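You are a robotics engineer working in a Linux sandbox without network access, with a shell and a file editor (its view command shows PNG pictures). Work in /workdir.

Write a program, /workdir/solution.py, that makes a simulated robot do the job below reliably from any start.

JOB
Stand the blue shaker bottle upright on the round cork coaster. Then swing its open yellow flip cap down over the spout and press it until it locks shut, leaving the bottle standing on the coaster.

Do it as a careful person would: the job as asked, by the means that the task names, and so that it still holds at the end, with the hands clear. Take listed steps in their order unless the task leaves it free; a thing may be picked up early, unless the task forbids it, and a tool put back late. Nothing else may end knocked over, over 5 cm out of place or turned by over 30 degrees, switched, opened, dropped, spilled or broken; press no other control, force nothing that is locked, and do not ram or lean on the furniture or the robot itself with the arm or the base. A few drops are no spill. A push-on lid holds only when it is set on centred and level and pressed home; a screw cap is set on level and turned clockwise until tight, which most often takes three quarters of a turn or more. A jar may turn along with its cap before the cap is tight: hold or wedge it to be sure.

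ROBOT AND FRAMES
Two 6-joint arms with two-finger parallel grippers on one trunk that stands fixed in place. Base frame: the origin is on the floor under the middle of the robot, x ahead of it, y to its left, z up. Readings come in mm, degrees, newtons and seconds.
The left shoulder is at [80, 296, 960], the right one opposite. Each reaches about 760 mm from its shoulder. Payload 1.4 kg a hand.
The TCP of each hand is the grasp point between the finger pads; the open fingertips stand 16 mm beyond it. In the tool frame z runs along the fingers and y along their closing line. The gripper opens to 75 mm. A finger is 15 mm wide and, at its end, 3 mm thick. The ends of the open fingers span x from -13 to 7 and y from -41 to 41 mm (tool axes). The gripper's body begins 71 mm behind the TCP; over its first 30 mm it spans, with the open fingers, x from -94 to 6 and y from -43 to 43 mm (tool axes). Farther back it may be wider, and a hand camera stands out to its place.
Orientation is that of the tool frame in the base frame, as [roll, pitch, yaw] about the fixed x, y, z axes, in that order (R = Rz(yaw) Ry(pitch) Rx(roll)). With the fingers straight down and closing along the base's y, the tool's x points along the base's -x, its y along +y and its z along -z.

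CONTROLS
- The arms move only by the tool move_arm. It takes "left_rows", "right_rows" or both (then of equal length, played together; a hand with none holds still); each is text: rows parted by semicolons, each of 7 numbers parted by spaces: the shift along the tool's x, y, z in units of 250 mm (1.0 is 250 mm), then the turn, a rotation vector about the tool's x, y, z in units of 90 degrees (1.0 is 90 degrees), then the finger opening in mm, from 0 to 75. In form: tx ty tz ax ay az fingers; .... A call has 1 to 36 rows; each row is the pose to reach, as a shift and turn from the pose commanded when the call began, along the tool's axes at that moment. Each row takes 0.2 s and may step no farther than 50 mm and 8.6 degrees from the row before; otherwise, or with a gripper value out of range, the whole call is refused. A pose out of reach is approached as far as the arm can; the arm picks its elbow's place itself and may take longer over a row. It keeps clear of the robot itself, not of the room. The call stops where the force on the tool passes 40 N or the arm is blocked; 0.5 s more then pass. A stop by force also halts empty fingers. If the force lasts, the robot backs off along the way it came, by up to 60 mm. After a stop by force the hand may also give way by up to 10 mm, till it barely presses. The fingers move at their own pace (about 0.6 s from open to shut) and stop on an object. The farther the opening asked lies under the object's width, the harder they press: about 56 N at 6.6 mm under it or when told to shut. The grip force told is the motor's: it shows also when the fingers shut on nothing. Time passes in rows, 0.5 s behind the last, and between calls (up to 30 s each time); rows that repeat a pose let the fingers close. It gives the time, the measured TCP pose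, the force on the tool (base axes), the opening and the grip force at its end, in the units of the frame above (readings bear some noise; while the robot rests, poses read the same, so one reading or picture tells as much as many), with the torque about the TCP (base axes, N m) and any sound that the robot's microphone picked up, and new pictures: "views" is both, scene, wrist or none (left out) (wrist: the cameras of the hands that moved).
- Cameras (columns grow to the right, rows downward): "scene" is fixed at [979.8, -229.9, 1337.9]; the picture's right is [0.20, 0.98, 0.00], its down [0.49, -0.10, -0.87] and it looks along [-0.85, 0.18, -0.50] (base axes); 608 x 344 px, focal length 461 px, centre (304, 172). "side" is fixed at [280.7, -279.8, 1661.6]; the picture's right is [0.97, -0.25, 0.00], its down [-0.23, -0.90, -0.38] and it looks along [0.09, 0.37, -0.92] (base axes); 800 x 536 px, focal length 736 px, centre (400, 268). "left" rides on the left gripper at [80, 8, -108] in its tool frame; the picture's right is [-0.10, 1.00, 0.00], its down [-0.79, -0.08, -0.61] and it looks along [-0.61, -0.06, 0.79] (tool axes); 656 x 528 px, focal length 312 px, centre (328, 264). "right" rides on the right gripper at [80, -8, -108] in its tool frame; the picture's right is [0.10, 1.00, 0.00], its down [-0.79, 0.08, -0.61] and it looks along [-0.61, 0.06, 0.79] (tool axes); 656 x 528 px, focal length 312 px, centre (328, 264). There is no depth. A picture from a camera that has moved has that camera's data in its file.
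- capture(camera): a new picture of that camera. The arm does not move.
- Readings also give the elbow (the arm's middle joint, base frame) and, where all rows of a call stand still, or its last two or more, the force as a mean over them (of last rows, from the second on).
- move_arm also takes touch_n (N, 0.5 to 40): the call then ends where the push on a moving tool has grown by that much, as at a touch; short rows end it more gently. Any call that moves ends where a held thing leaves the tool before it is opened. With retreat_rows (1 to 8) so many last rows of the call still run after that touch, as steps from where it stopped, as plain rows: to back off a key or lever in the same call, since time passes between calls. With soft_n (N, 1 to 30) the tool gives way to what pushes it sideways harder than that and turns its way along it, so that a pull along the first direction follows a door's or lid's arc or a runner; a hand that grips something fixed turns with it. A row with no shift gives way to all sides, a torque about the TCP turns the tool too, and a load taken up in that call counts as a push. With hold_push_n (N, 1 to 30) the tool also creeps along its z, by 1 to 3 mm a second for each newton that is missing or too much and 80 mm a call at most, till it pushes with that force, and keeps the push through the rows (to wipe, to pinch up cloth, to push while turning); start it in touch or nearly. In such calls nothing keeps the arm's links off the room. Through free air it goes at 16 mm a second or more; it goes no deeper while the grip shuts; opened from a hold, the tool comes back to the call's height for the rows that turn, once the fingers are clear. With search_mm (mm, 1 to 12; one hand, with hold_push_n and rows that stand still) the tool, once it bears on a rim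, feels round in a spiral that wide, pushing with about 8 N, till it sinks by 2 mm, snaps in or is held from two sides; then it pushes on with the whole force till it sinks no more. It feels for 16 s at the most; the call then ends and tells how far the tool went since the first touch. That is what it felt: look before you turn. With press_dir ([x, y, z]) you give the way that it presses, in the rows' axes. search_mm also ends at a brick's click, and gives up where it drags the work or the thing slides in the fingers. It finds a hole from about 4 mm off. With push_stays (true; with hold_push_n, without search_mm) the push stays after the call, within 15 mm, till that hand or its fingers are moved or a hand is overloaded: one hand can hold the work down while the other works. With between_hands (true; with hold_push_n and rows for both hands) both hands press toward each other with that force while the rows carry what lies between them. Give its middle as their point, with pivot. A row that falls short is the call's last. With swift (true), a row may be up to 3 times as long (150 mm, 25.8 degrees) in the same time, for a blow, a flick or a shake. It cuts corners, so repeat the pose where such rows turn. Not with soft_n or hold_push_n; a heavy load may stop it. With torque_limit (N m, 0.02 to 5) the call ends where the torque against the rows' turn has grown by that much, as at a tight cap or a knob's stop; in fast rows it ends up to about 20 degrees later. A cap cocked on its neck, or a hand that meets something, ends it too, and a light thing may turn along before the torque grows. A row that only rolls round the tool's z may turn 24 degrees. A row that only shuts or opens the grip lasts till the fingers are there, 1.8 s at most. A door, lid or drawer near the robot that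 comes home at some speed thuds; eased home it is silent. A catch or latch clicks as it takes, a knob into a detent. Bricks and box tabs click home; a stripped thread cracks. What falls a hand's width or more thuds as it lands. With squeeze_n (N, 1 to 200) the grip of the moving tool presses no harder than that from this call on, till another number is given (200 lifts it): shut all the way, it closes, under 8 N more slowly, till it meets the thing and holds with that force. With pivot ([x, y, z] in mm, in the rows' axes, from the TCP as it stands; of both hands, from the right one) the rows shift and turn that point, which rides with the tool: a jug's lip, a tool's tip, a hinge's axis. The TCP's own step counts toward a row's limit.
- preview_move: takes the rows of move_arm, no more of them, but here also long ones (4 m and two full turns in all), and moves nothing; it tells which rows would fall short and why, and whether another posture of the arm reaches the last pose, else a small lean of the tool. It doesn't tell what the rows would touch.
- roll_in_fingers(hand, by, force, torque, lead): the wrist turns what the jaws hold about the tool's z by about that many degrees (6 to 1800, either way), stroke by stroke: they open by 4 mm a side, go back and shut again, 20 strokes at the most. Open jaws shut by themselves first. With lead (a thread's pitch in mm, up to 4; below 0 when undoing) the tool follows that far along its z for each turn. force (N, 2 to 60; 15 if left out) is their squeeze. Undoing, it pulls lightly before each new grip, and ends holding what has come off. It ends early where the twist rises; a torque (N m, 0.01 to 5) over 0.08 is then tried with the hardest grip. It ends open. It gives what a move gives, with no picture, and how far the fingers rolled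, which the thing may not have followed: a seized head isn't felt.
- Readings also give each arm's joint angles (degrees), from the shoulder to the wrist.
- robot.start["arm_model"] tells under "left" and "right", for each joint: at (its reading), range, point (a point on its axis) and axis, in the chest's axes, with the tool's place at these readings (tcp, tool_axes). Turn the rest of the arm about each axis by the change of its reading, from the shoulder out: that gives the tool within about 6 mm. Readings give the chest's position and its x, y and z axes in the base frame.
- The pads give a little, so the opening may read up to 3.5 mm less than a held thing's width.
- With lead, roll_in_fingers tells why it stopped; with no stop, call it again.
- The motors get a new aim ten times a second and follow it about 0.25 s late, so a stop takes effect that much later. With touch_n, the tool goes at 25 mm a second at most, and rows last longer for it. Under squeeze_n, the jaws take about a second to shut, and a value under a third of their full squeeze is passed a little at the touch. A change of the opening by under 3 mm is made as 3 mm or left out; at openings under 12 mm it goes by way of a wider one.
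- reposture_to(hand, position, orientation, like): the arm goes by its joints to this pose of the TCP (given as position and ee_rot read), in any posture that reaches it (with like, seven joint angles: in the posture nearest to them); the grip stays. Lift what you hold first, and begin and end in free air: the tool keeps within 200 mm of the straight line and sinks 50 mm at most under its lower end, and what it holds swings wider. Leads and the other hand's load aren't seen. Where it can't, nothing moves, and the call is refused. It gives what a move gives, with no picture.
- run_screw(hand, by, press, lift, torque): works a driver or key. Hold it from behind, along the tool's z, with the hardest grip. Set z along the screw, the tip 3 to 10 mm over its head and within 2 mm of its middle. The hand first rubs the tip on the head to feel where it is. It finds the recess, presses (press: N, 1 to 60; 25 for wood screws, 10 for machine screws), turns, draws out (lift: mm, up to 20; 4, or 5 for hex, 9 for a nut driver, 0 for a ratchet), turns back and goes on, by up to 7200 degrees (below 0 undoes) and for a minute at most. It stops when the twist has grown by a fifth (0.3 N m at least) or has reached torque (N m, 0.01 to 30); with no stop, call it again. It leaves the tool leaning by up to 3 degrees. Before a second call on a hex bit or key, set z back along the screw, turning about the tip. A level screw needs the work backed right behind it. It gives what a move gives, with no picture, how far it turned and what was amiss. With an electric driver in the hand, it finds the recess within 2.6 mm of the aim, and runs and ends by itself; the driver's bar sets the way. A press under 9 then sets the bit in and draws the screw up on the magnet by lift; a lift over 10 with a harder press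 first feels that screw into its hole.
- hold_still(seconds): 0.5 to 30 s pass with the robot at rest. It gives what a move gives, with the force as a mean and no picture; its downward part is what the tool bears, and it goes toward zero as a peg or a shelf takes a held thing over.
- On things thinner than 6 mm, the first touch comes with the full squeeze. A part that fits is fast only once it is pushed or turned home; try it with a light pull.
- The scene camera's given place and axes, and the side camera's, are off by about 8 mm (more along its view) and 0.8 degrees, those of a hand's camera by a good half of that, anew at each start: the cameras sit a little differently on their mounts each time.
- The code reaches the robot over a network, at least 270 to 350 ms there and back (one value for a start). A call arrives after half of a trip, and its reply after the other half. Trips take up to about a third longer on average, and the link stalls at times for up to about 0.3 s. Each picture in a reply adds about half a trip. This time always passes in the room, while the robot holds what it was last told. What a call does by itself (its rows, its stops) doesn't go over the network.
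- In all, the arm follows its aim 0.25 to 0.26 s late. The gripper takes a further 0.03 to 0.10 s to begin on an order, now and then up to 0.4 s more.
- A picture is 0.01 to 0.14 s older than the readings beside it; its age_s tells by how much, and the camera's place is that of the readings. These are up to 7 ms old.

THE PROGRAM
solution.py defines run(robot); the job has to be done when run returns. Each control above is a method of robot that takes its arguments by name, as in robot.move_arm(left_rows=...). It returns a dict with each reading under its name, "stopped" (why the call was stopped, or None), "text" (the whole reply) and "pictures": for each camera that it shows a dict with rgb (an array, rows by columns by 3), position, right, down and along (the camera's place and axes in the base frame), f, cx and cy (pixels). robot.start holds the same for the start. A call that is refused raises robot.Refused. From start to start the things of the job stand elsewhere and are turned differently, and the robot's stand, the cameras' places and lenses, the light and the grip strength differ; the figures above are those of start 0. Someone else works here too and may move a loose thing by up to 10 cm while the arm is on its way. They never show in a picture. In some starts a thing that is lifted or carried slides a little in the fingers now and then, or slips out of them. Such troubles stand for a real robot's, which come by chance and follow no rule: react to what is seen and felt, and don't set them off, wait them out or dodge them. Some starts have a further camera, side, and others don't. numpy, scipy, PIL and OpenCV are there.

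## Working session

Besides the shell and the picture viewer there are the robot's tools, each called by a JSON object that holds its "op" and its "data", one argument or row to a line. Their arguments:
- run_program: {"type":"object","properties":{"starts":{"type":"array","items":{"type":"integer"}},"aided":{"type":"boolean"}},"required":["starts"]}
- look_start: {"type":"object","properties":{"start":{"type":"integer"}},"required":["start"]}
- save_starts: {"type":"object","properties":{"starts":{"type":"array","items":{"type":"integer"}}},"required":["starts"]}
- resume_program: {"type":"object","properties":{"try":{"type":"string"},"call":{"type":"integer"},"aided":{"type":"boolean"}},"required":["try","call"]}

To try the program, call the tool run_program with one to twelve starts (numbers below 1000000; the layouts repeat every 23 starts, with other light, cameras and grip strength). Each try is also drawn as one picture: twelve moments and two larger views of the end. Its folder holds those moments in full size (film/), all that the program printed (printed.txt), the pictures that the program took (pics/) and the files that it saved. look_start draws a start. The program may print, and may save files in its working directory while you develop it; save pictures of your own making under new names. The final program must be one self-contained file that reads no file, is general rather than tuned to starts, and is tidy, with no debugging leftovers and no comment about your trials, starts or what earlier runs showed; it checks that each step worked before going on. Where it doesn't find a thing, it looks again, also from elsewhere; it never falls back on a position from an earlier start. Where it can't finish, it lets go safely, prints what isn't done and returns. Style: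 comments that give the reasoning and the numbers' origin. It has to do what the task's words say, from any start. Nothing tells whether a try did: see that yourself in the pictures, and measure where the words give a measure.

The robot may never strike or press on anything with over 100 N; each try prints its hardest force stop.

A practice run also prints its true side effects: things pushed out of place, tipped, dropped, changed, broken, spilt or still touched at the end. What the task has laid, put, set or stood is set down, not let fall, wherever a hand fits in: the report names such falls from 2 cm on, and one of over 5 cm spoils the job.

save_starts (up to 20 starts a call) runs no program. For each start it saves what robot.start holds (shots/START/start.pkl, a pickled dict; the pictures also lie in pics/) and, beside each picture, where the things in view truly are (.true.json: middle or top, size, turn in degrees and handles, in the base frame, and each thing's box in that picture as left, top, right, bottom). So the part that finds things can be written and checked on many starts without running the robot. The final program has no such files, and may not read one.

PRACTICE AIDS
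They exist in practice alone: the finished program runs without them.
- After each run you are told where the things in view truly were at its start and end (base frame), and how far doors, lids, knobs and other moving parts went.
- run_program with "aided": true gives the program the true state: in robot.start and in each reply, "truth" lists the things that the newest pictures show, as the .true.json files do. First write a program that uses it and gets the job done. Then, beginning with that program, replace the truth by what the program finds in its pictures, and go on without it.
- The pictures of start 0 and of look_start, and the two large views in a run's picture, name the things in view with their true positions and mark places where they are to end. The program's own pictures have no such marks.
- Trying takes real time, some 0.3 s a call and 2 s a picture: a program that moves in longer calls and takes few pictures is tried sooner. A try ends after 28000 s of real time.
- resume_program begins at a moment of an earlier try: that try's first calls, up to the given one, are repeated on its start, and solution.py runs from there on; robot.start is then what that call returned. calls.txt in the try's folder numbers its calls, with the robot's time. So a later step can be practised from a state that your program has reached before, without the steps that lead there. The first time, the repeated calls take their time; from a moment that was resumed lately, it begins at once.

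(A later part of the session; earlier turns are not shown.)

```bash
cd /workdir/dev && cat src/1_geometry.py src/2_vision.py
```

```text
"""Stand the shaker bottle on the cork coaster, then shut and lock its flip cap.

The bottle is wider than the jaws everywhere but close to its foot, where the
hand and its camera do not fit over the table, so the right hand takes it by
the spout. The left hand only lends its camera, to watch the coaster.

The arms are soft and lie some degrees from where they are read. Every fine
move is therefore made relative to a 3-D model of the bottle that is fitted to
a fresh picture of the hand's camera. Units: mm, degrees, newtons.
"""
from collections import namedtuple
from contextlib import suppress
from functools import lru_cache

import cv2
import numpy as np
from scipy.spatial import ConvexHull
from scipy.spatial.transform import Rotation


class Mishap(Exception):
    """A step did not work; the text says why. The job backs off, looks and tries again."""


# ------------------------------------------------------------------ geometry

UP = np.array([0.0, 0.0, 1.0])


def turn(vector):
    """Rotation matrix of a rotation vector in degrees."""
    return Rotation.from_rotvec(vector, degrees=True).as_matrix()


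def turn_of(matrix):
    return Rotation.from_matrix(matrix).as_rotvec(degrees=True)


def about_y(angle):
    c, s = np.cos(np.radians(angle)), np.sin(np.radians(angle))
    return np.array([[c, 0, s], [0, 1, 0], [-s, 0, c]])


def about_z(angle):
    c, s = np.cos(np.radians(angle)), np.sin(np.radians(angle))
    return np.array([[c, -s, 0], [s, c, 0], [0, 0, 1]])


def pose(rotation=np.eye(3), place=(0, 0, 0)):
    matrix = np.eye(4)
    matrix[:3, :3], matrix[:3, 3] = rotation, place
    return matrix


def inverse(frame):
    return pose(frame[:3, :3].T, -frame[:3, :3].T @ frame[:3, 3])


def apply(frame, points):
    return np.asarray(points, float) @ frame[:3, :3].T + frame[:3, 3]


def shifted(frame, shift):
    return pose(frame[:3, :3], frame[:3, 3] + shift)


def between(first, last, share):
    rotation = turn(share * turn_of(last[:3, :3] @ first[:3, :3].T)) @ first[:3, :3]
    return pose(rotation, first[:3, 3] + share * (last[:3, 3] - first[:3, 3]))


def length(vector):
    return float(np.linalg.norm(vector))


def heading(vector):
    return float(np.degrees(np.arctan2(vector[1], vector[0])))


def wrap(angle):
    return (angle + 180) % 360 - 180


def lean(frame):
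    """Angle between a frame's z and the vertical."""
    return float(np.degrees(np.arccos(np.clip(frame[2, 2], -1, 1))))


def upright(frame):
    return pose(about_z(heading(frame[:3, 0])), frame[:3, 3])


def hand_axes(azimuth, tilt):
    """Tool axes with level jaws: the fingers point `tilt` off straight down, toward `azimuth`."""
    return about_z(azimuth) @ about_y(-tilt) @ np.diag([-1.0, 1.0, -1.0])


class Solid:
    """A convex piece, kept both as corners and as face planes."""

    def __init__(self, *corners, colour=None, hinged=False):
        self.corners = np.vstack(corners).astype(float)
        planes = ConvexHull(self.corners).equations
        self.planes = planes[np.unique(planes.round(3), axis=0, return_index=True)[1]]
        self.colour, self.hinged = colour, hinged

    def distance(self, points):
        """Lower bound of each point's distance; below zero inside."""
        return (points @ self.planes[:, :3].T + self.planes[:, 3]).max(axis=-1)

    def skin(self, spacing=4.0):
        """Points all over the faces."""
        shares = np.array([[a, b, 12 - a - b] for a in range(13) for b in range(13 - a)]) / 12
        points = (shares @ self.corners[ConvexHull(self.corners).simplices]).reshape(-1, 3)
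        return points[np.unique((points / spacing).round(), axis=0, return_index=True)[1]]

    def crossing(self, eye, points):
        """For sight lines from eye (0) to points (1): which meet the piece, and where first."""
        slope = (points - eye) @ self.planes[:, :3].T + 1e-9
        at = -(self.planes[:, :3] @ eye + self.planes[:, 3]) / slope
        enter = np.where(slope < 0, at, -np.inf).max(axis=1)
        return enter < np.where(slope > 0, at, np.inf).min(axis=1), enter


def ring(radius, z, count=32, x=0.0):
    angles = np.arange(count) * 2 * np.pi / count
    radius *= 1 + (np.pi / count) ** 2 / 3  # so that the polygon's mean radius is the circle's
    return np.c_[x + radius * np.cos(angles), radius * np.sin(angles), np.full(count, z)]


def box(xs, ys, zs):
    return np.array([[x, y, z] for x in xs for y in ys for z in zs], float)


def rod(start, end, radius):
    ball = np.vstack([ring(0.9 * radius, 0.55 * radius, 6), ring(0.9 * radius, -0.55 * radius, 6),
                      box([0], [0], [-radius, radius])])
    return np.vstack([ball + start, ball + end])


# -------------------------------------------------------- the things' shapes
# Sizes are measured from close pictures of the things. Bottle frame: origin in
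# the middle of the foot, z up, x from the hinge toward the spout. Cap frame:
# origin on the hinge, with the bottle's axes when the cap is shut.

LID_MIDDLE = np.array([0.0, 0.0, 170.0])
SPOUT_X, SPOUT_RADIUS, SPOUT_TOP = 21.2, 12.1, 197.3
DOME_AT_SPOUT = 187.2           # height of the lid beside the spout
HINGE = np.array([-25.1, 0.0, 196.0])
CAP_BACK = 8.1                  # the cap's outer face, from the hinge
CAP_OPEN = 120.0                # where an open cap usually stands; it is measured anew
CAP_WIDEST = 140.0              # the hinge's stop
BOTTLE_TOP = 266.0              # with the cap straight up
COASTER_RADIUS, COASTER_HEIGHT = 50.0, 6.0
TABLE_GUESS = 705.0             # only seeds the searches; heights used for moves are measured


def bottle_pieces():
    def lathed(*profile):
        return [ring(radius, z) for radius, z in profile]

    barrel = ring(4.5, 0.0, 10)[:, [0, 2, 1]]
    # The carry loop lies back from the hinge, rising by 14 degrees.
    half = [(2.0, 16.9), (17.6, 17.8), (25.1, 16.0), (31.1, 11.0), (34.3, 4.0)]
    loop = [HINGE + about_y(14.4) @ [-out, side, 0]
            for out, side in half + [(out, -side) for out, side in half[::-1]]]
    return [
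        Solid(*lathed((27, 0), (31, 4), (41.2, 152)), colour="blue"),
        Solid(*lathed((47.7, 150.3), (48.5, 151.3), (48.5, 170.4), (47.3, 172.2)), colour="grey"),
        Solid(*lathed((44.9, 172.6), (41, 177.4), (35, 182.7), (27, 185.6), (17, 188.2), (6, 188.8)),
              colour="grey"),
        # The measuring scale is printed on the wall under the hinge, 35 degrees wide.
        Solid(ring(32.0, 11, 144)[65:80:2], ring(41.7, 152, 144)[65:80:2], colour="grey"),
        Solid(ring(SPOUT_RADIUS, 180, 20, SPOUT_X), ring(SPOUT_RADIUS, SPOUT_TOP, 20, SPOUT_X),
              colour="grey"),
        *[Solid(HINGE + box([-6.2, 6.2], [side * 11.2, side * 13.7], [-11, 4.7]), colour="grey")
          for side in (-1, 1)],
        # The cap: head, collar, neck and hinge barrel.
        Solid(ring(17.2, 2.2, 20, 46.1), ring(16.5, CAP_BACK, 20, 46.1), ring(16.2, 2.8, 16, 52.5),
              ring(15.7, CAP_BACK, 16, 52.5), box([12.4], [-9.4, 9.4], [2.6, CAP_BACK]),
              colour="yellow", hinged=True),
        Solid(ring(14.8, -4.3, 20, 46.1), ring(15.1, 4, 20, 46.1), colour="yellow", hinged=True),
        Solid(box([-3, 14.4], [-9.4, 9.4], [2.6, CAP_BACK]), colour="yellow", hinged=True),
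        Solid(barrel + [0, 9.4, 0], barrel - [0, 9.4, 0], colour="yellow", hinged=True),
        *[Solid(rod(a, b, 2.7), colour="yellow") for a, b in zip(loop, loop[1:])],
    ]


BOTTLE = bottle_pieces()
BODY, SCALE, SPOUT = BOTTLE[:4], BOTTLE[3], BOTTLE[4]  # a holding hand leaves the body in view
COASTER = Solid(ring(COASTER_RADIUS, 0, 48), ring(COASTER_RADIUS, COASTER_HEIGHT, 48), colour="cork")


def cap_frame(angle):
    return pose(about_y(-angle), HINGE)


# The hand, in the tool frame. A finger's outline as its camera sees it runs down the
# far edge of the pad, over the tip and up the outer flank; y counts from the pad.
FINGER_OUTLINE = np.array([[-49.9, 2.4, -35], [-24.9, 0.6, -5], [-5.2, 0, 16], [6, 0, 16],
                           [6, 2.9, 16], [6, 7.5, -10.2], [6, 20.2, -41.5]])
FINGER_TIP = np.array([6.0, 0.0, 16.0])  # the corner that is lowest when the hand is tilted
PALM = Solid(box([-94, 6], [-55, 55], [-101, -71]))
CAMERA_BODY = Solid(box([55, 105], [-35, 35], [-135, -88]))


@lru_cache(maxsize=None)
def finger_pieces(opening):
    tip = np.vstack([FINGER_OUTLINE[1:6], [[-5.2, 2.9, 16], [-28, 4, -10], [6, 0, -10]]])
    root = np.vstack([tip[tip[:, 2] < 0], [FINGER_OUTLINE[6], [-94, 0, -71], [-94, 8, -71],
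                                           [6, 0, -71], [6, 21, -71]]])
    return [Solid((piece + [0, opening / 2, 0]) * [1, side, 1])
            for side in (-1, 1) for piece in (tip, root)]


def camera_mount(hand):
    """The hand camera's nominal pose in the tool frame (columns: right, down, along)."""
    side = 1 if hand == "right" else -1
    axes = np.array([[0.097 * side, 0.995, 0], [-0.787, 0.077 * side, -0.612],
                     [-0.609, 0.059 * side, 0.791]]).T
    return pose(Rotation.from_matrix(axes).as_matrix(), [80, -8 * side, -108])


# -------------------------------------------------------------------- vision

# A thing found in a picture: its pose in the base frame as that camera has it, the cap's
# angle, the share of its outline that lies on edges and the share of its colours that agree.
Sighting = namedtuple("Sighting", "frame cap edges colours")


def ramp(value, low, high):
    return np.clip((value - low) / (high - low), 0, 1)


def sample(image, pixels):
    pixels = pixels.astype(np.float32)
    return cv2.remap(image, pixels[..., 0], pixels[..., 1], cv2.INTER_LINEAR,
                     borderMode=cv2.BORDER_REPLICATE)


class View:
    """A picture with its camera's pose and, for each colour, how well each pixel matches it."""

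    def __init__(self, picture, aim_error=0.8):
        self.aim_error = aim_error  # degrees by which the camera's given axes are off
        axes = np.array([picture["right"], picture["down"], picture["along"]], float).T
        self.frame = pose(Rotation.from_matrix(axes).as_matrix(), picture["position"])
        self.focal, self.centre = picture["f"], np.array([picture["cx"], picture["cy"]], float)
        rgb = picture["rgb"].astype(np.float32)
        self.size = np.array(rgb.shape[1::-1])
        # The root evens out the contrast of edges between bright and dim parts.
        self.image = 16 * np.sqrt(cv2.GaussianBlur(rgb, (0, 0), 0.7) + 4)
        self.hidden = np.zeros(rgb.shape[:2], np.uint8)

        # Colours go by contrasts between channels, which brightness does not change.
        r, g, b = cv2.GaussianBlur(rgb, (0, 0), 0.9).transpose(2, 0, 1) + 4
        red_green, green_blue, red_blue = (r - g) / (r + g), (g - b) / (g + b), (r - b) / (r + b)
        yellow = ramp(green_blue, 0.22, 0.34) * ramp(red_green, 0.0, 0.04) * ramp(-red_green, -0.3, -0.24)
        blue = ramp(-green_blue, 0.05, 0.14) * ramp(-red_blue, 0.0, 0.1)
        grey = (ramp(-red_blue, -0.09, -0.03) * ramp(red_green, -0.16, -0.09) * (1 - blue))
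        self.match = {"yellow": yellow, "blue": blue, "grey": grey}
        # Cork has nearly the wood's hue but is lighter and warmer: that shows in red less blue.
        self.warmth = np.log(np.maximum(r - b, 0) + 8) * (1 - 0.3 * yellow)
        self.cork_hue = ramp(red_green, 0.02, 0.06) * ramp(-red_green, -0.27, -0.21) * (1 - yellow)

    @property
    def eye(self):
        return self.frame[:3, 3]

    def depth(self, points):
        return (np.asarray(points, float) - self.eye) @ self.frame[:3, 2]

    def doubt(self, point):
        """By how much this camera may misplace a point, in mm."""
        return 8 + np.radians(self.aim_error) * length(point - self.eye)

    def project(self, points):
        local = apply(inverse(self.frame), points)
        return self.centre + self.focal * local[..., :2] / np.maximum(local[..., 2:], 1)

    def ray(self, pixel):
        """Sight line through a pixel, scaled to unit depth."""
        return self.frame[:3, :3] @ np.r_[(pixel - self.centre) / self.focal, 1]

    def free(self, pixels):
        """Which pixels are in the picture and not behind the camera's own hand."""
        inside = ((pixels > 3) & (pixels < self.size - 4)).all(axis=-1)
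        column, row = np.moveaxis(np.clip(pixels, 0, self.size - 1).astype(int), -1, 0)
        return inside & (self.hidden[row, column] == 0)

    def mask_hand(self, tool, opening):
        for piece in finger_pieces(round(opening)) + [PALM]:
            hull = cv2.convexHull(self.project(apply(tool, piece.corners)).astype(np.int32))
            cv2.fillConvexPoly(self.hidden, hull, 1)
        self.hidden = cv2.dilate(self.hidden, np.ones((7, 7), np.uint8))

    def edges_near(self, pixels, normals, spread, colours=None):
        """Along each normal, the offset of the likeliest edge and a weight from 0 to 1.

        An edge counts more if it is strong, near (spread, in pixels) and has the
        expected colour on its inner side only.
        """
        steps = np.arange(-np.ceil(2.5 * spread) - 2, np.ceil(2.5 * spread) + 2.1, 0.5)
        line = pixels[:, None] + steps[None, :, None] * normals[:, None]
        along = normals[:, None, ::-1] * [1, -1]
        profile = sum(sample(self.image, line + k * along) for k in (-1, 0, 1)) / 3
        strength = np.linalg.norm(profile[:, 5:-3] - profile[:, 3:-5], axis=2)
        steps = steps[4:-4]
        weight = strength / (strength + 8) * np.exp(-0.5 * (steps / spread) ** 2)
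        weight[:, 1:-1] *= (strength[:, 1:-1] >= strength[:, 2:]) & (strength[:, 1:-1] > strength[:, :-2])
        weight[:, [0, -1]] = 0
        for colour in set(colours) if colours is not None else ():
            rows = colours == colour
            if colour == "cork":
                warmth = sample(self.warmth, line[rows])
                weight[rows] *= ramp(warmth[:, :-8] - warmth[:, 8:], 0.1, 0.4)
                continue
            match = sample(self.match[colour], line[rows])
            inner, step = match[:, :-8], ramp(match[:, :-8] - match[:, 8:], 0, 0.6)
            # The grey lid often stands before other grey things.
            weight[rows] *= (0.1 + 0.55 * inner + 0.35 * step) if colour == "grey" else 0.2 + 0.8 * step
        rows, best = np.arange(len(pixels)), weight.argmax(axis=1).clip(1, len(steps) - 2)
        before, peak, after = (strength[rows, best + k] for k in (-1, 0, 1))
        offset = steps[best] + 0.25 * np.clip((before - after) / (before - 2 * peak + after - 1e-6), -1, 1)
        return offset, weight[rows, best]


def placed(frame, cap):
    """The bottle's pieces with their poses. A cap of None leaves out all that a holding hand hides."""
    if cap is None:
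        return [(piece, frame) for piece in BODY]
    hinged = frame @ cap_frame(cap)
    return [(piece, hinged if piece.hinged else frame) for piece in BOTTLE]


def outline(view, solids, in_front=()):
    """The visible outline of placed solids: points, their pixels, outward normals and pieces."""
< truncated lines 338-377 >
...T @ (weight * offset) + prior * pull)


def normal_slopes(view, points, pixels, normals, motions):
    """Pixels that each outline point moves along its normal under each small motion."""
    return np.stack([((view.project(points + 0.01 * motion) - pixels) * normals).sum(axis=1) * 100
                     for motion in motions], axis=1)


def paint(view, frame, cap, corner, scale, shape):
    """Masks of the bottle's colours in a window of the picture, drawn from back to front."""
    solids = placed(frame, cap)
    corners = [apply(at, piece.corners) for piece, at in solids]
    order = [0, 3, 1, 2] if apply(inverse(frame), view.eye)[0] < 0 else [0, 1, 2]  # the scale, if on this side
    order += sorted(range(4, len(solids)), key=lambda k: -view.depth(corners[k].mean(axis=0)))
    names = ["blue", "grey", "yellow"]
    labels = np.zeros(shape, np.uint8)
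    for k in order:
        pixels = ((view.project(corners[k]) - corner) * scale * 16).clip(-1e6, 1e6).astype(np.int32)
        cv2.fillConvexPoly(labels, cv2.convexHull(pixels), names.index(solids[k][0].colour) + 1, shift=4)
    return {name: labels == k + 1 for k, name in enumerate(names)}


def colour_gains(view, frame):
    """How much a pixel of each colour tells.

    The small cap carries the yaw, so it counts most; grey is common and counts little.
    Seen from above, the clear blue body takes on the table's colour and tells nothing.
    """
    sight = apply(frame, LID_MIDDLE) - view.eye
    return {"yellow": 4.0, "grey": 0.7, "blue": ramp(length(sight[:2]) / length(sight), 0.5, 0.85)}


def colour_agreement(view, frame, cap):
    """The share of the model's colours that the picture bears out; the yellow must be there."""
    masks, gains = paint(view, frame, cap, np.zeros(2), 1, view.hidden.shape), colour_gains(view, frame)
    matches = {colour: view.match[colour][mask & (view.hidden == 0)] for colour, mask in masks.items()}
    overall = (sum(gains[colour] * match.sum() for colour, match in matches.items())
               / (1 + sum(gains[colour] * match.size for colour, match in matches.items())))
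    if cap is None:
        return float(overall)
    # Glare can bleach most of the cap, so a small part of it is enough.
    return float(min(overall, 0.33 + matches["yellow"].mean()) if matches["yellow"].size > 30 else 0)


def fit_bottle(view, frame, cap, spread, expected, tilt_sigma=4.0, yaw_sigma=None, cap_sigma=6.0):
    """Fit the bottle's pose and the cap's angle to the edges near a first guess.

    The sigmas say how far its tilt and yaw may be from the expected pose's (None: any
    yaw), and its cap from the angle given.
    """
    sigmas = np.array([tilt_sigma, tilt_sigma, yaw_sigma or 15, 30, 30, 30, cap_sigma])
    edges, opened = 0.0, 0.0
    for spread in np.r_[np.geomspace(spread, 1.0, 9), 1.0, 1.0]:
        solids = placed(frame, cap)
        points, pixels, normals, owners = outline(view, solids)
        if len(points) < 40:
            return Sighting(frame, cap, 0.0, 0.0)
        colours = np.array([piece.colour for piece in BOTTLE])[owners]
        hinged = np.array([piece.hinged for piece in BOTTLE])[owners]
        offset, weight = view.edges_near(pixels, normals, spread, colours)
        middle = apply(frame, LID_MIDDLE)
        tolerance = np.maximum(1.0, 0.7 * view.focal / view.depth(points))  # a pixel, or the model's 0.7 mm
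        edges = float(np.mean((np.abs(offset) < tolerance) & (weight > 0.12)))
        motions = [np.cross(np.radians(e), points - middle) for e in np.eye(3)] + list(np.eye(3))
        motions.append(np.cross(np.radians(-frame[:3, 1]), points - apply(frame, HINGE)) * hinged[:, None])
        pull = np.r_[np.degrees(np.cross(frame[:3, 2], expected[:3, 2]))[:2],
                     wrap(heading(expected[:3, 0]) - heading(frame[:3, 0])) if yaw_sigma else 0,
                     0, 0, 0, -opened]
        step = robust_step(normal_slopes(view, points, pixels, normals, motions),
                           offset, weight, spread, pull, sigmas)
        rotation = turn(step[:3])
        frame = pose(rotation, middle - rotation @ middle + step[3:6]) @ frame
        if cap is not None:
            cap, opened = cap + step[6], opened + step[6]
    return Sighting(frame, cap, edges, colour_agreement(view, frame, cap))


def colour_search(view, frame, cap, reach, yaws, zooms):
    """Slide coloured outlines of the bottle over the picture, up to `reach` mm from a guess.

    Returns (score, pose) for each yaw offset, best first.
    """
    middle = apply(frame, LID_MIDDLE)
    depth = view.depth(middle)
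    if depth < 60:
        return []
    per_mm = view.focal / depth
    scale = min(1.0, 0.4 / per_mm)  # the lid is then about 40 px wide
    half, slide = int(185 * per_mm * scale), int(reach * per_mm * scale) + 1
    corner = view.project(middle) - half / scale
    warp = np.c_[np.eye(2) * scale, slide - corner * scale]
    side = 2 * (half + slide)
    # A pixel counts for or against a colour; hidden pixels count for nothing.
    evidence = {}
    for colour, gain in colour_gains(view, frame).items():
        votes = gain * (view.match[colour] - (0.5 if colour == "grey" else 0.35)) * (view.hidden == 0)
        votes = cv2.GaussianBlur(votes.astype(np.float32), (0, 0), 0.4 / scale)
        evidence[colour] = cv2.warpAffine(votes, warp, (side, side))
    results = []
    for yaw in yaws:
        options = []
        for zoom in zooms:
            centre = view.eye + (middle - view.eye) / zoom
            rotation = frame[:3, :3] @ about_z(yaw)
            masks = paint(view, pose(rotation, centre - rotation @ LID_MIDDLE), cap, corner, scale,
                          (2 * half, 2 * half))
            score = sum(cv2.matchTemplate(evidence[colour], mask.astype(np.float32), cv2.TM_CCORR)
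                        for colour, mask in masks.items())
            _, best, _, at = cv2.minMaxLoc(score)
            pixel = view.project(middle) + (np.array(at) - slide) / scale
            centre = view.eye + view.ray(pixel) * depth / zoom
            options.append((best, pose(rotation, centre - rotation @ LID_MIDDLE)))
        results.append(max(options, key=lambda option: option[0]))
    return sorted(results, key=lambda result: -result[0])


def merit(sighting):
    return sighting.edges + 0.5 * sighting.colours if sighting else 0.0


def sure(sighting):
    """So good a fit that no other guess need be tried."""
    return sighting is not None and sighting.edges > 0.72 and sighting.colours > 0.7


def likeliest_cap(view, frame):
    """The cap's angle at which the model covers the most yellow."""
    votes = (view.match["yellow"] - 0.2) * (view.hidden == 0)
    return max(np.arange(0, CAP_WIDEST + 1, 10), key=lambda cap: votes[
        paint(view, frame, cap, np.zeros(2), 1, votes.shape)["yellow"]].sum())


def find_bottle(view, guess, cap, reach, deeper=None, **priors):
    """The bottle within `reach` mm of a guess of its pose (`deeper` along the sight line), or None."""
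    any_yaw = not priors.get("yaw_sigma")
    yaws = np.arange(0, 360, 20) if any_yaw else (-15, 0, 15)
    depth = max(view.depth(apply(guess, LID_MIDDLE)), 60)
    zoom = min((deeper or reach) / depth, 0.45)
    zooms = np.exp(np.linspace(-zoom, zoom, 7 if zoom > 0.25 else 3))
    spread = np.clip(4 * view.focal / depth, 2.0, 12.0)

    def fit(frame, angle):
        return fit_bottle(view, frame, angle, spread, guess, **priors)

    fits = [] if any_yaw else [fit(guess, cap)]
    for _, frame in colour_search(view, guess, cap, reach, yaws, zooms)[:4 if any_yaw else 2]:
        # Once more from the new place, where the perspective is right.
        fits += [fit(frame, cap) for _, frame in colour_search(view, frame, cap, 12, [0], (0.96, 1, 1.04))]
    if not fits:
        return None
    best = max(fits, key=merit)
    for _ in range(3):  # from close by, a fit may need several rounds to settle
        best = max(best, fit(best.frame, best.cap), key=merit)
        if sure(best):
            break
    if cap is not None and not sure(best):  # the cap may stand otherwise than was thought
        best = max(best, fit(best.frame, likeliest_cap(view, best.frame)), key=merit)
    return best if best.edges > 0.55 and best.colours > 0.45 else None


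def in_work_area(place):
    """Roughly what the arms can reach, in front of the robot."""
    return 150 < place[0] < 900 and abs(place[1]) < 550


def spot_bottle(view, table, cap):
    """The bottle anywhere on the table, starting from the yellow patches in the picture."""
    patches = ((view.match["yellow"] > 0.5) & (view.hidden == 0)).astype(np.uint8)
    _, _, stats, centres = cv2.connectedComponentsWithStats(cv2.dilate(patches, np.ones((3, 3), np.uint8)))
    found = []
    for k in 1 + np.argsort(-stats[1:, cv2.CC_STAT_AREA])[:5]:
        ray = view.ray(centres[k])
        depth = (table + apply(cap_frame(cap), [30, 0, 0])[2] - view.eye[2]) / ray[2]
        if ray[2] > -0.3 * length(ray):
            # A flat sight line tells no distance, but the patch's size (about 38 mm square) does.
            depth = 38 * view.focal / np.sqrt(stats[k, cv2.CC_STAT_AREA])
        place = view.eye + ray * depth
        size = np.sqrt(stats[k, cv2.CC_STAT_AREA]) * depth / view.focal
        if depth > 0 and in_work_area(place) and 15 < size < 80:
            sighting = find_bottle(view, pose(place=[*place[:2], table]), cap, 90, tilt_sigma=2)
            if sighting and abs(sighting.frame[2, 3] - table) < 70:
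                found.append(sighting)
    return max(found, key=merit, default=None)


def fit_coaster(view, frame, spread=3.0, depth_sigma=30.0, in_front=()):
    """Fit the coaster's place to the edges near a guess; its tilt stays as given.

    depth_sigma says how far it may leave the plane of the guess.
    """
    first, edges = frame, 0.0
    for spread in np.r_[np.geomspace(spread, 1.0, 6), 1.0]:
        points, pixels, normals, _ = outline(view, [(COASTER, frame)], in_front)
        if len(points) < 20:
            return Sighting(frame, 0.0, 0.0, 0.0)
        offset, weight = view.edges_near(pixels, normals, spread, np.full(len(points), "cork"))
        on_edge = (np.abs(offset) < 1.3) & (weight > 0.12)
        # Counted by directions, so that a short arc or a straight edge cannot pass for a disc.
        sectors = (np.arctan2(*apply(inverse(frame), points[on_edge])[:, :2].T) * 12 / np.pi) // 1
        edges = len(set(sectors)) / 24 * np.sqrt(on_edge.mean())
        pull = [0, 0, apply(inverse(frame), first[:3, 3])[2]]
        step = robust_step(normal_slopes(view, points, pixels, normals, frame[:3, :3].T),
                           offset, weight, spread, pull, [30, 30, depth_sigma])
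        frame = frame @ pose(place=step)
    inner = view.project(apply(frame, apply(inverse(frame), points[on_edge]) * [0.85, 0.85, 1]))
    return Sighting(frame, 0.0, edges, float(sample(view.cork_hue, inner[None]).mean()) if len(inner) else 0.0)


def find_coaster(view, guess, reach, depth_sigma=30.0, in_front=(), least=0.5):
    """The coaster within `reach` mm of a guess, in the guess's plane, or None.

    The picture is first redrawn as seen from above, where the coaster is a warm disc.
    """
    cell, margin = 2.5, COASTER_RADIUS + 20
    axis = np.arange(-reach - margin, reach + margin, cell)
    grid = apply(guess, np.dstack([*np.meshgrid(axis, axis), np.full((len(axis),) * 2, COASTER_HEIGHT)]))
    pixels = view.project(grid)
    usable = (view.free(pixels) & (view.depth(grid) > 50)).astype(np.float32)
    warmth = cv2.GaussianBlur(sample(view.warmth, pixels), (0, 0), 1)
    hue = sample(view.cork_hue, pixels) * usable
    score = np.zeros_like(warmth)
    for direction in ring(1 / cell, 0, 24)[:, :2]:
        def moved(image, radius):
            return cv2.warpAffine(image, np.c_[np.eye(2), -direction * radius], image.shape)
        inner, outer = COASTER_RADIUS - 9, COASTER_RADIUS + 11
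        score += (ramp(moved(warmth, inner) - moved(warmth, outer), 0.15, 0.5)
                  * moved(hue, inner) * moved(usable, outer)) / 24
    score = cv2.GaussianBlur(score, (0, 0), 1.5)
    fits = []
    for _ in range(3):
        _, best, _, (column, row) = cv2.minMaxLoc(score)
        if best < 0.25:
            break
        cv2.circle(score, (column, row), int(30 / cell), 0, -1)
        frame = guess @ pose(place=[axis[column], axis[row], 0])
        spread = np.clip(6 * view.focal / view.depth(frame[:3, 3]), 2, 6)
        fit = fit_coaster(view, frame, spread, depth_sigma, in_front)
        if fit.edges > least and fit.colours > 0.6 and in_work_area(fit.frame[:3, 3]):
            fits.append(fit)
    return max(fits, key=merit, default=None)


def finger_edges(opening):
    """Points and tangents along both fingers' outlines, in the tool frame."""
    points, tangents = [], []
    for side in (-1, 1):
        corners = (FINGER_OUTLINE + [0, opening / 2, 0]) * [1, side, 1]
        for a, b, count in zip(corners, corners[1:], (14, 14, 5, 3, 14, 16)):
            points.append(a + (b - a) * ((np.arange(count) + 0.5) / count)[:, None])
            tangents.append(np.tile((b - a) / length(b - a), (count, 1)))
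    return np.vstack(points), np.vstack(tangents)


def fit_fingers(view, nominal, opening):
    """The tool's true pose by its fingers' outline, and the share of that outline on edges."""
    outline_points, tangents = finger_edges(opening)

    def drawn(tool):
        pixels = view.project(apply(tool, outline_points))
        normals = (view.project(apply(tool, outline_points + tangents)) - pixels)[:, ::-1] * [1, -1]
        return pixels, normals / np.linalg.norm(normals, axis=1, keepdims=True)

    # The camera's mount is off by up to 15 mm, most along its view: first try a grid of
    # shifts for the one that lays the outline across the strongest contrast.
    across, deep = np.arange(-14, 14.1, 1.0), np.arange(-22, 22.1, 2.0)
    shifts = np.array([[x, y, z] for z in deep for y in across for x in across]) @ view.frame[:3, :3].T
    pixels, normals = view.project(apply(nominal, outline_points) + shifts[:, None]), drawn(nominal)[1]
    contrast = np.linalg.norm(sample(view.image, pixels + 2 * normals)
                              - sample(view.image, pixels - 2 * normals), axis=2)
    error = np.r_[0, 0, 0, shifts[(contrast / (contrast + 15)).sum(axis=1).argmax()] @ nominal[:3, :3]]
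    for spread in (3, 2, 2, 1.5, 1.5, 1, 1, 1):
        tool = nominal @ pose(turn(error[:3]), error[3:])
        points, axes = apply(tool, outline_points), tool[:3, :3].T
        pixels, normals = drawn(tool)
        offset, weight = view.edges_near(pixels, normals, spread)
        motions = [np.cross(np.radians(axis), points - tool[:3, 3]) for axis in axes] + list(axes)
        error = error + robust_step(normal_slopes(view, points, pixels, normals, motions),
                                    offset, weight, spread, -error, [1, 1, 1, 8, 8, 8])
    return tool, float(np.mean((np.abs(offset) < 1) & (weight > 0.15)))
```

```bash
cd /workdir/dev && sed -n 108,160p src/2_vision.py && cat src/3_arm.py src/4_plan.py debug.py mk.sh rep.py
```

```text
    """The bottle's pieces with their poses. A cap of None leaves out all that a holding hand hides."""
    if cap is None:
        return [(piece, frame) for piece in BODY]
    hinged = frame @ cap_frame(cap)
    return [(piece, hinged if piece.hinged else frame) for piece in BOTTLE]


def outline(view, solids, in_front=()):
    """The visible outline of placed solids: points, their pixels, outward normals and pieces."""
    drawn = [view.project(apply(frame, piece.corners)) for piece, frame in solids]
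    spacing = np.clip(np.ptp(np.vstack(drawn), axis=0).max() / 70, 1.5, 3.5)
    points, normals, owners = [], [], []
    for index, ((piece, frame), pixels) in enumerate(zip(solids, drawn)):
        first = cv2.convexHull(pixels.astype(np.float32), returnPoints=False)[:, 0]
        second = np.roll(first, -1)
        side = pixels[second] - pixels[first]
        sizes = np.linalg.norm(side, axis=1) + 1e-9
        ends = np.cumsum(sizes)
        run = np.arange(0, ends[-1], max(spacing, ends[-1] / 400))
        k = np.searchsorted(ends, run)
        share = ((ends[k] - run) / sizes[k])[:, None]
        points.append(apply(frame, piece.corners[first[k]] * share + piece.corners[second[k]] * (1 - share)))
        normals.append(side[k, ::-1] * [1, -1] / sizes[k, None])
        owners.append(np.full(len(k), index))
    points, normals, owners = np.vstack(points), np.vstack(normals), np.concatenate(owners)
    pixels = view.project(points)
    colours = np.array([piece.colour for piece, _ in solids])[owners]
    # Seams between pieces of one colour do not show, except for the spout's shading.
    shaded = np.array([piece is SPOUT for piece, _ in solids])[owners]
    # Nor do points that lie flush on another piece, except for the printed scale's.
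    flush = np.array([1.0 if piece is SCALE else 1.003 for piece, _ in solids])[owners]
    seen = view.free(pixels)
    for index, (piece, frame) in enumerate(list(solids) + list(in_front)):
        extent = view.project(apply(frame, piece.corners))
        rows = np.flatnonzero(seen & (owners != index) & (pixels >= extent.min(axis=0)).all(axis=1)
                              & (pixels <= extent.max(axis=0)).all(axis=1))
        back = inverse(frame)
        meets, enter = piece.crossing(apply(back, view.eye), apply(back, points[rows]))
        seen[rows] = ~(meets & ((enter < flush[rows]) | ((colours[rows] == piece.colour) & ~shaded[rows])))
    return points[seen], pixels[seen], normals[seen], owners[seen]


def robust_step(slopes, offset, weight, spread, pull, sigmas):
    """One Gauss-Newton step toward the edges, held by a prior; far edges count little."""
    # Neighbouring outline points share their errors, so each is trusted to some pixels only.
    weight = weight / (1 + (offset / spread) ** 2) / max(spread, 1.0) ** 2
    prior = 1 / np.square(sigmas)
    return np.linalg.solve(slopes.T @ (slopes * weight[:, None]) + np.diag(prior),
                           slopes.T @ (weight * offset) + prior * pull)


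def normal_slopes(view, points, pixels, normals, motions):
    """Pixels that each outline point moves along its normal under each small motion."""


# ---------------------------------------------------------------------- arms

class Arm:
    """One arm: its reach, its moves and its hand's camera."""

    def __init__(self, robot, hand):
        self.robot, self.hand, self.reply = robot, hand, robot.start
        self.opening = 75.0
        self.clicks = 0                  # heard during this arm's moves
        self.mount = camera_mount(hand)  # camera in the tool frame; calibrate() refines it
        self.calibration = 0.0

        # The six joints are a turntable, three parallel pitch joints, and a side
        # and a roll joint whose axes meet in the wrist.
        start = robot.start
        model, chest = start["arm_model"][hand], pose(np.array(start["chest axes"]).T, start["chest position"])
        points, axes = apply(chest, model["point"]), np.array(model["axis"]) @ chest[:3, :3].T
        wrist = points[6] + axes[6] * ((points[5] - points[6]) @ axes[6])
        tool = chest @ pose(np.array(model["tool_axes"]).T, model["tcp"])
        outward = np.cross(axes[1], UP)
        links = np.diff([points[1], points[3], points[4], wrist], axis=0)
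        slopes = np.degrees(np.arctan2(links[:, 2], links @ outward))
        self.base = np.r_[points[0][:2], points[1][2]]
        self.shoulder_out = (points[1] - points[0]) @ outward
        self.wrist = apply(inverse(tool), wrist)
        self.links = np.linalg.norm(links, axis=1)
        self.pitch_zero = np.array(model["at"])[[1, 3, 4]] + np.diff(np.r_[0, slopes])
        self.limits = np.array(model["range"])[[1, 3, 4, 5, 6]]

    def margin(self, target):
        """Degrees that the tightest joint has to spare at a pose; below zero if out of reach."""
        wrist = apply(target, self.wrist) - self.base
        outward = np.r_[wrist[:2], 0] / length(wrist[:2])
        sideways, fingers = np.cross(UP, outward), target[:3, 2]
        last = np.arctan2(fingers[2], fingers @ outward)
        out = wrist @ outward - self.shoulder_out - self.links[2] * np.cos(last)
        up = wrist[2] - self.links[2] * np.sin(last)
        upper, fore = self.links[:2]
        span = np.hypot(out, up)
        if span > upper + fore - 1:
            return upper + fore - span - 25
        bend = np.arccos(np.clip((span ** 2 - upper ** 2 - fore ** 2) / (2 * upper * fore), -1, 1))
        first = np.arctan2(up, out) + np.arctan2(fore * np.sin(bend), upper + fore * np.cos(bend))
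        pitches = wrap(self.pitch_zero - np.diff(np.degrees([0, first, first - bend, last])))
        side_axis = np.cross(sideways, outward * np.cos(last) + UP * np.sin(last))
        joints = np.r_[pitches, 90 + np.degrees(np.arcsin(np.clip(fingers @ sideways, -1, 1))),
                       np.degrees(np.arctan2(side_axis @ target[:3, 1], side_axis @ target[:3, 0]))]
        spare = np.minimum(joints - self.limits[:, 0], self.limits[:, 1] - joints)
        spare[3] -= 20  # the wrist is singular at both ends of the side joint's range,
        return float(min(spare.min(), np.degrees(bend) - 20))  # and the arm when stretched

    def bearing(self, place):
        return heading(place - self.base)

    @property
    def tool(self):
        angles = self.reply[self.hand + "_ee_rot"]
        return pose(Rotation.from_euler("xyz", angles, degrees=True).as_matrix(),
                    self.reply[self.hand + "_position"])

    @property
    def width(self):
        return self.reply[self.hand + "_gripper_width"]

    @property
    def force(self):
        return np.array(self.reply[self.hand + "_wrist_force"])

    def move(self, *waypoints, opening=None, step=30.0, swing=7.0):
        """Go through the waypoints in rows of at most `step` mm and `swing` degrees.

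        Rows count from the pose last commanded, so they shift the command by just what
        the tool still has to go. Returns why the move was stopped, or None.
        """
        if opening is not None:
            self.opening = opening
        poses, last = [], self.tool
        for target in waypoints:
            count = int(np.ceil(max(length(target[:3, 3] - last[:3, 3]) / step, 1,
                                    length(turn_of(last[:3, :3].T @ target[:3, :3])) / swing)))
            poses += [between(last, target, k / count) for k in range(1, count + 1)]
            last = target
        poses.append(last)  # a row at rest, since the arm trails its aim
        origin = self.tool
        for first in range(0, len(poses), 36):
            rows = [inverse(origin) @ target for target in poses[first:first + 36]]
            origin = origin @ rows[-1]
            text = ";".join(" ".join(f"{number:.5f}" for number in
                                     (*row[:3, 3] / 250, *turn_of(row[:3, :3]) / 90, self.opening))
                            for row in rows)
            try:
                self.reply = self.robot.move_arm(**{self.hand + "_rows": text})
            except self.robot.Refused as refusal:
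                return f"refused: {refusal}"
            self.clicks += "click" in str(self.reply.get("heard"))
            if self.reply["stopped"]:
                break
        return self.reply["stopped"]

    def set_fingers(self, opening):
        self.move(*[self.tool] * 4, opening=opening)

    def calibrate(self, picture):
        """Measure where the camera sits relative to the fingers; keep the best result so far."""
        view = View(picture)
        tool, quality = fit_fingers(view, view.frame @ inverse(camera_mount(self.hand)), self.width)
        if quality > max(self.calibration, 0.75):
            self.mount, self.calibration = inverse(tool) @ view.frame, quality

    def look(self):
        """A new picture, posed so that the fingers in it lie where the tool is read to be."""
        picture = self.robot.capture(camera=self.hand)["pictures"][self.hand]
        if self.calibration < 0.85:
            self.calibrate(picture)
        view = View(picture, aim_error=4.0)
        view.frame = self.tool @ self.mount
        view.mask_hand(self.tool, self.width)
        return view


# ------------------------------------------------------------------ planning
# Hand poses here are in the bottle's frame. An azimuth of 0 points the fingers
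# from the hinge toward the spout.

APPROACH_OPENING = 40.0   # 8 mm of room on each side of the spout
CARRY_HEIGHT = 22.0       # clears the coaster despite the arm's sag, yet a slip falls only a little
HOVER = 16.0              # fingertips over the lid, with room for the arm's error
LOOK_BACK = 130.0         # from this far behind the spout the camera sees nearly all of the bottle
PRESS_AT = 44.0           # distance from the hinge: over the spout, and inside the foot's rim
AMPLE_MARGIN = 20.0       # degrees of joint travel; more to spare is no better

GRIPS = [(azimuth, tilt) for azimuth in range(-180, 180, 10) for tilt in range(35, 76, 5)]
FITTINGS = [(piece.skin(), piece.hinged) for piece in BOTTLE[5:]]


def clearance(tool, cap):
    """Distance of the hand, opened for the spout, from the hinge, cap and loop."""
    points = np.vstack([apply(cap_frame(cap), skin) if hinged else skin for skin, hinged in FITTINGS])
    local = apply(inverse(tool), points)
    return min(piece.distance(local).min() for piece in finger_pieces(APPROACH_OPENING) + [PALM, CAMERA_BODY])


def tip_at(point, azimuth, tilt):
    axes = hand_axes(azimuth, tilt)
    return pose(axes, point - axes @ FINGER_TIP)


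def backed(tool, distance):
    return tool @ pose(place=[0, 0, -distance])


def grip_pose(azimuth, tilt):
    """The fingertips rest on the lid on both sides of the spout.

    The spout is only 9 mm high, so the tips' lowest corner goes close to its middle,
    on the side that leaves the flatter edge of the pad across it.
    """
    past = np.interp(tilt, [30, 55], [-1.5, 3.0])
    return tip_at([SPOUT_X, 0, DOME_AT_SPOUT] + past * about_z(azimuth)[:, 0], azimuth, tilt)


def look_pose(azimuth, tilt, back=LOOK_BACK):
    """Behind the bottle and with the fingertips over its top, even if it has been moved."""
    point = UP * (BOTTLE_TOP + 15) - back * about_z(azimuth)[:, 0]
    return tip_at(point, azimuth, min(tilt, 50))  # any flatter, and the camera looks over the lid


def swing_path(azimuth, tilt, cap):
    """The shut fingertips come down behind the open cap and follow its back round the hinge."""
    arc = [apply(cap_frame(angle), [np.interp(angle, [30, 90], [PRESS_AT, 52]), 0, CAP_BACK])
           for angle in np.linspace(cap + 15, 12, int(abs(cap) / 8) + 2)]
    behind = arc[0] + 25 * cap_frame(min(cap, 90))[:3, 2]
    above = np.r_[behind[:2], BOTTLE_TOP + 15]
    return [tip_at(point, azimuth, tilt) for point in [above, behind] + arc]


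def ease(arm, frame, poses):
    """The least joint margin over poses given in a frame."""
    return min(AMPLE_MARGIN, *(arm.margin(frame @ tool) for tool in poses))


def plan_swing(arm, bottle, cap):
    """(score, azimuth, tilt) of the best way to swing the cap down.

    A slanted hand from behind pushes square on the cap. A steep one or one from the
    front meets it at so flat an angle that friction could jam it and tip the bottle.
    """
    options = []
    for azimuth in range(-105, 106, 15):
        if abs(wrap(heading(bottle[:3, 0]) + azimuth - arm.bearing(bottle[:3, 3]))) > 80:
            continue
        for tilt in (40, 50, 60, 70):
            path = swing_path(azimuth, tilt, cap)
            score = ease(arm, bottle, [path[0], path[1], path[len(path) // 2], path[-1]])
            options.append((score - max(abs(azimuth) - 45, 0) / 6 - abs(tilt - 50) / 10, azimuth, tilt))
    return max(options, default=(-99, 0, 50))


def approach(azimuth, tilt):
    """The last two poses before the grip: behind the spout, and right over it."""
    hover = shifted(grip_pose(azimuth, tilt), UP * HOVER)
    return backed(hover, 55), hover


def room_to_grip(azimuth, tilt, cap):
    """How near the hand comes to the cap, hinge and loop on its way to the spout."""
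    behind, hover = approach(azimuth, tilt)
    grip = grip_pose(azimuth, tilt)
    room = clearance(grip, cap)
    if abs(azimuth) <= 10:
        # From straight behind, the sinking hand may nudge the loose cap farther open.
        # That is a last resort, for a bottle too far off for a steeper hand.
        room = max(room, min(clearance(grip, CAP_WIDEST), 4.0))
    return min(room, *(clearance(between(behind, hover, share), cap) for share in (0, 0.5, 1)))


def plan_carry(arm, bottle, cap, coaster, grips=GRIPS):
    """The best (azimuth, tilt) among the grips, and the bottle's yaw on the coaster.

    The hand has to pass the open cap, reach both places, and leave the bottle turned so
    that it can get behind the cap afterward. Each need is scored in degrees of joint
    travel to spare, with a millimetre of room counted as 1.5; the worst one counts most.
    """
    stands = {yaw: pose(about_z(yaw), coaster + UP * COASTER_HEIGHT) for yaw in range(0, 360, 15)}
    swings = {yaw: plan_swing(arm, stand, cap)[0] for yaw, stand in stands.items()}
    options = []
    for azimuth, tilt in grips:
        poses = [grip_pose(azimuth, tilt), *approach(azimuth, tilt)]
        pick = ease(arm, bottle, poses)
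        room = room_to_grip(azimuth, tilt, cap) if pick > 2 else 0
        if room < 3:
            continue
        # Better a middling tilt, a look pose in reach, and no cap between camera and spout.
        cost = abs(tilt - 55) / 10 - ease(arm, bottle, [look_pose(azimuth, tilt)]) / 5 + 3 * (abs(azimuth) < 45)
        for yaw, stand in stands.items():
            scores = [pick, 1.5 * min(room, 14), ease(arm, stand, poses), swings[yaw]]
            turned = abs(wrap(yaw - heading(bottle[:3, 0])))
            if min(scores) > 2:
                options.append((min(scores) + 0.2 * sum(scores) - cost - turned / 60, (azimuth, tilt), yaw))
    if not options:
        raise Mishap("the arm cannot reach both the bottle and the coaster")
    return max(options)[1:]


def press_pose(azimuth, tilt, cap):
    return tip_at(apply(cap_frame(cap), [PRESS_AT, 0, CAP_BACK]), azimuth, tilt)


def plan_press(arm, bottle):
    """(azimuth, tilt) for the press: as steep as the reach allows, since the wrist is soft."""
    azimuth = arm.bearing(bottle[:3, 3]) - heading(bottle[:3, 0])
    for tilt in range(10, 70, 5):
        contact = press_pose(azimuth, tilt, 0)
        if ease(arm, bottle, [shifted(contact, UP * 45), shifted(contact, -UP * 20)]) > 10:
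            return azimuth, tilt
    raise Mishap("the cap is out of reach")


def overlook_pose(arm, place):
    """Clear of a bottle at `place`, with all of it and the coaster under it in the picture (base frame)."""
    back = np.clip(length((place - arm.base)[:2]) - 330, LOOK_BACK, 230)
    return shifted(look_pose(arm.bearing(place), 25, back), place)


def watch_pose(arm, place):
    """Near its own shoulder and out of the other arm's way, a hand sees `place` between its fingers."""
    position = arm.base + [195, 25, 65]
    return pose(hand_axes(np.clip(heading(place - position), -68, 0), 30), position)


# ---- development only
import pickle, time as _time
np.set_printoptions(suppress=True, precision=1, linewidth=170)
LOG = []
NO_SIDE = True
def _truth(r):
    t = r.get('truth')
    if not t: return {}
    return {x['name']: x for x in (t['things'] if isinstance(t, dict) else t)}
def tline(r):
    T = _truth(r); o = ''
    if 'shaker bottle' in T:
        b = T['shaker bottle']; o += ' B%s tilt%s yaw%s' % (b['centre'], b['tilt'], b['yaw'])
    if 'shaker lid' in T: o += ' L%s' % T['shaker lid']['centre']
    if 'flip cap' in T: o += ' cap%s' % T['flip cap']['now']
    if 'coaster' in T: o += ' C%s' % T['coaster']['centre']
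    return o.replace('.0', '')
class Spy:
    def __init__(s, robot):
        s.r = robot; s.start = dict(robot.start)
        if NO_SIDE: s.start['pictures'] = {k: v for k, v in s.start['pictures'].items() if k != 'side'}
        print('cameras', list(robot.start['pictures']))
        s.Refused = robot.Refused; s.n = 0; s.last = robot.start
    def __getattr__(s, name):
        def call(**kw):
            r = getattr(s.r, name)(**kw); s.n += 1; s.last = r
            LOG.append((name, s.n, kw, r))
            if name in ('move_arm', 'hold_still'):
                h = 'left' if 'left_rows' in kw else 'right'
                extra = [l for l in r['text'].split('\n') if not l.startswith(('clock', 'left', 'right', 'chest'))]
                print('#%d t%.0f %s p%s F%s w%.1f' % (s.n, r['clock'], h[0], np.array(r[h + '_position']), np.array(r[h + '_wrist_force']), r[h + '_gripper_width']), r['stopped'] or '', ' | '.join(extra), tline(r))
            return r
        return call
def _wrap(name):
    inner = globals()[name]
    def outer(view, *a, **k):
        s = inner(view, *a, **k)
        LOG.append((name, view.rgb, view.frame.copy(), view.focal, view.centre, view.hidden.copy(), [x if not isinstance(x, list) else None for x in a], {q: v for q, v in k.items() if q != 'in_front'}, None if s is None else tuple(s)))
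        print('  ', len(LOG) - 1, name, 'none' if s is None else '%s yaw %.0f lean %.1f cap %.1f q %.2f %.2f' % (s.frame[:3, 3], heading(s.frame[:3, 0]), lean(s.frame), -1 if s.cap is None else s.cap, s.edges, s.colours))
        return s
    globals()[name] = outer
_wrap('find_bottle'); _wrap('find_coaster')
_vinit = View.__init__
def _vi(self, picture, **k):
    _vinit(self, picture, **k); self.rgb = picture['rgb']
View.__init__ = _vi
def _trace(owner, name, show):
    inner = getattr(owner, name) if owner else globals()[name]
    def outer(*a, **k):
        if show is None: print('>>', name, *[x for x in a[1:] if not isinstance(x, np.ndarray) or x.ndim == 1])
        r = inner(*a, **k)
        if show: print('  =', name, show(a, r))
        return r
    setattr(owner, name, outer) if owner else globals().__setitem__(name, outer)
for _n in 'grasp sink_round_spout lift carry set_down release swing_cap press_cap let_go'.split(): _trace(Job, _n, None)
_trace(Job, 'tip_error', lambda a, r: r)
_trace(Job, 'look_round', lambda a, r: r and '%s %s off %s cap %.0f' % (a[0].bottle[:3, 3], a[0].coaster, a[0].offset, a[0].cap))
_trace(Job, 'offset_from_outside', lambda a, r: r)
_trace(Job, 'check_hang', lambda a, r: '%s lean %.1f' % (apply(a[0].in_hand, [SPOUT_X, 0, SPOUT_TOP]), lean(a[0].bottle)))
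_trace(Arm, 'calibrate', lambda a, r: '%s %.2f' % (a[0].hand, a[0].calibration))
_trace(None, 'offset_in', lambda a, r: r and 'f%.0f %s err %.1f' % (a[0].focal, r.value, r.error))
for _n in 'plan_carry plan_press'.split(): _trace(None, _n, lambda a, r: r)
_run = run
def run(robot):
    import builtins
    global print
    out = open('trace.txt', 'w')
    def print(*a):
        builtins.print(*a, file=out, flush=True)
        if a and isinstance(a[0], str) and a[0][:1].isupper(): builtins.print(*a)
    try: _run(Spy(robot))
    finally: pickle.dump(LOG, open('log.pkl', 'wb'))
#!/bin/bash
cd /workdir/dev; cat "$@" > ../solution.py
# one line per run: final offset, hover heights, tilt, mishaps
import pickle,glob,sys,os,re
import numpy as np
for d in sorted(sum([glob.glob(f'/workdir/runs/{a}*') for a in sys.argv[1:]],[])):
    T=open(d+'/trace.txt').read();rows=[]
    for l in T.split('\n'):
        m=re.match(r'#(\d+) t(\d+) r .* w([\d.]+) .*B\[(.*?)\] tilt(\d+).* cap([-\d.]+) C\[(.*?)\]',l)
        if m: rows.append((float(m[3]),eval(m[4]),int(m[5]),float(m[6]),eval(m[7]),int(m[2])))
    o=os.path.basename(d)
    if rows:
        held=[r for r in rows if 19<r[0]<26];free=[r for r in rows if not 19<r[0]<26];b,c=rows[-1][1],rows[-1][4]
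        o+=' t%d off %.0f cap %.0f hmax %d tilt held %d free %d coaster moved %.0f'%(rows[-1][5],np.hypot(b[0]-c[0],b[1]-c[1]),rows[-1][3],max(r[1][2] for r in rows)-789,max([r[2] for r in held] or [0]),max(r[2] for r in free),np.hypot(c[0]-rows[0][4][0],c[1]-rows[0][4][1]))
    print(o,'grasps',T.count('>> grasp'),'lifts',T.count('>> lift'),'presses',T.count('>> press'),[x[:60] for x in re.findall(r'Backing off: (?:the arm was stopped: )?(.*)',T)],re.findall(r'(?:Done|Not done)',T), '' if "'side'" in T or 'cameras' not in T else 'NO SIDE CAM')
```

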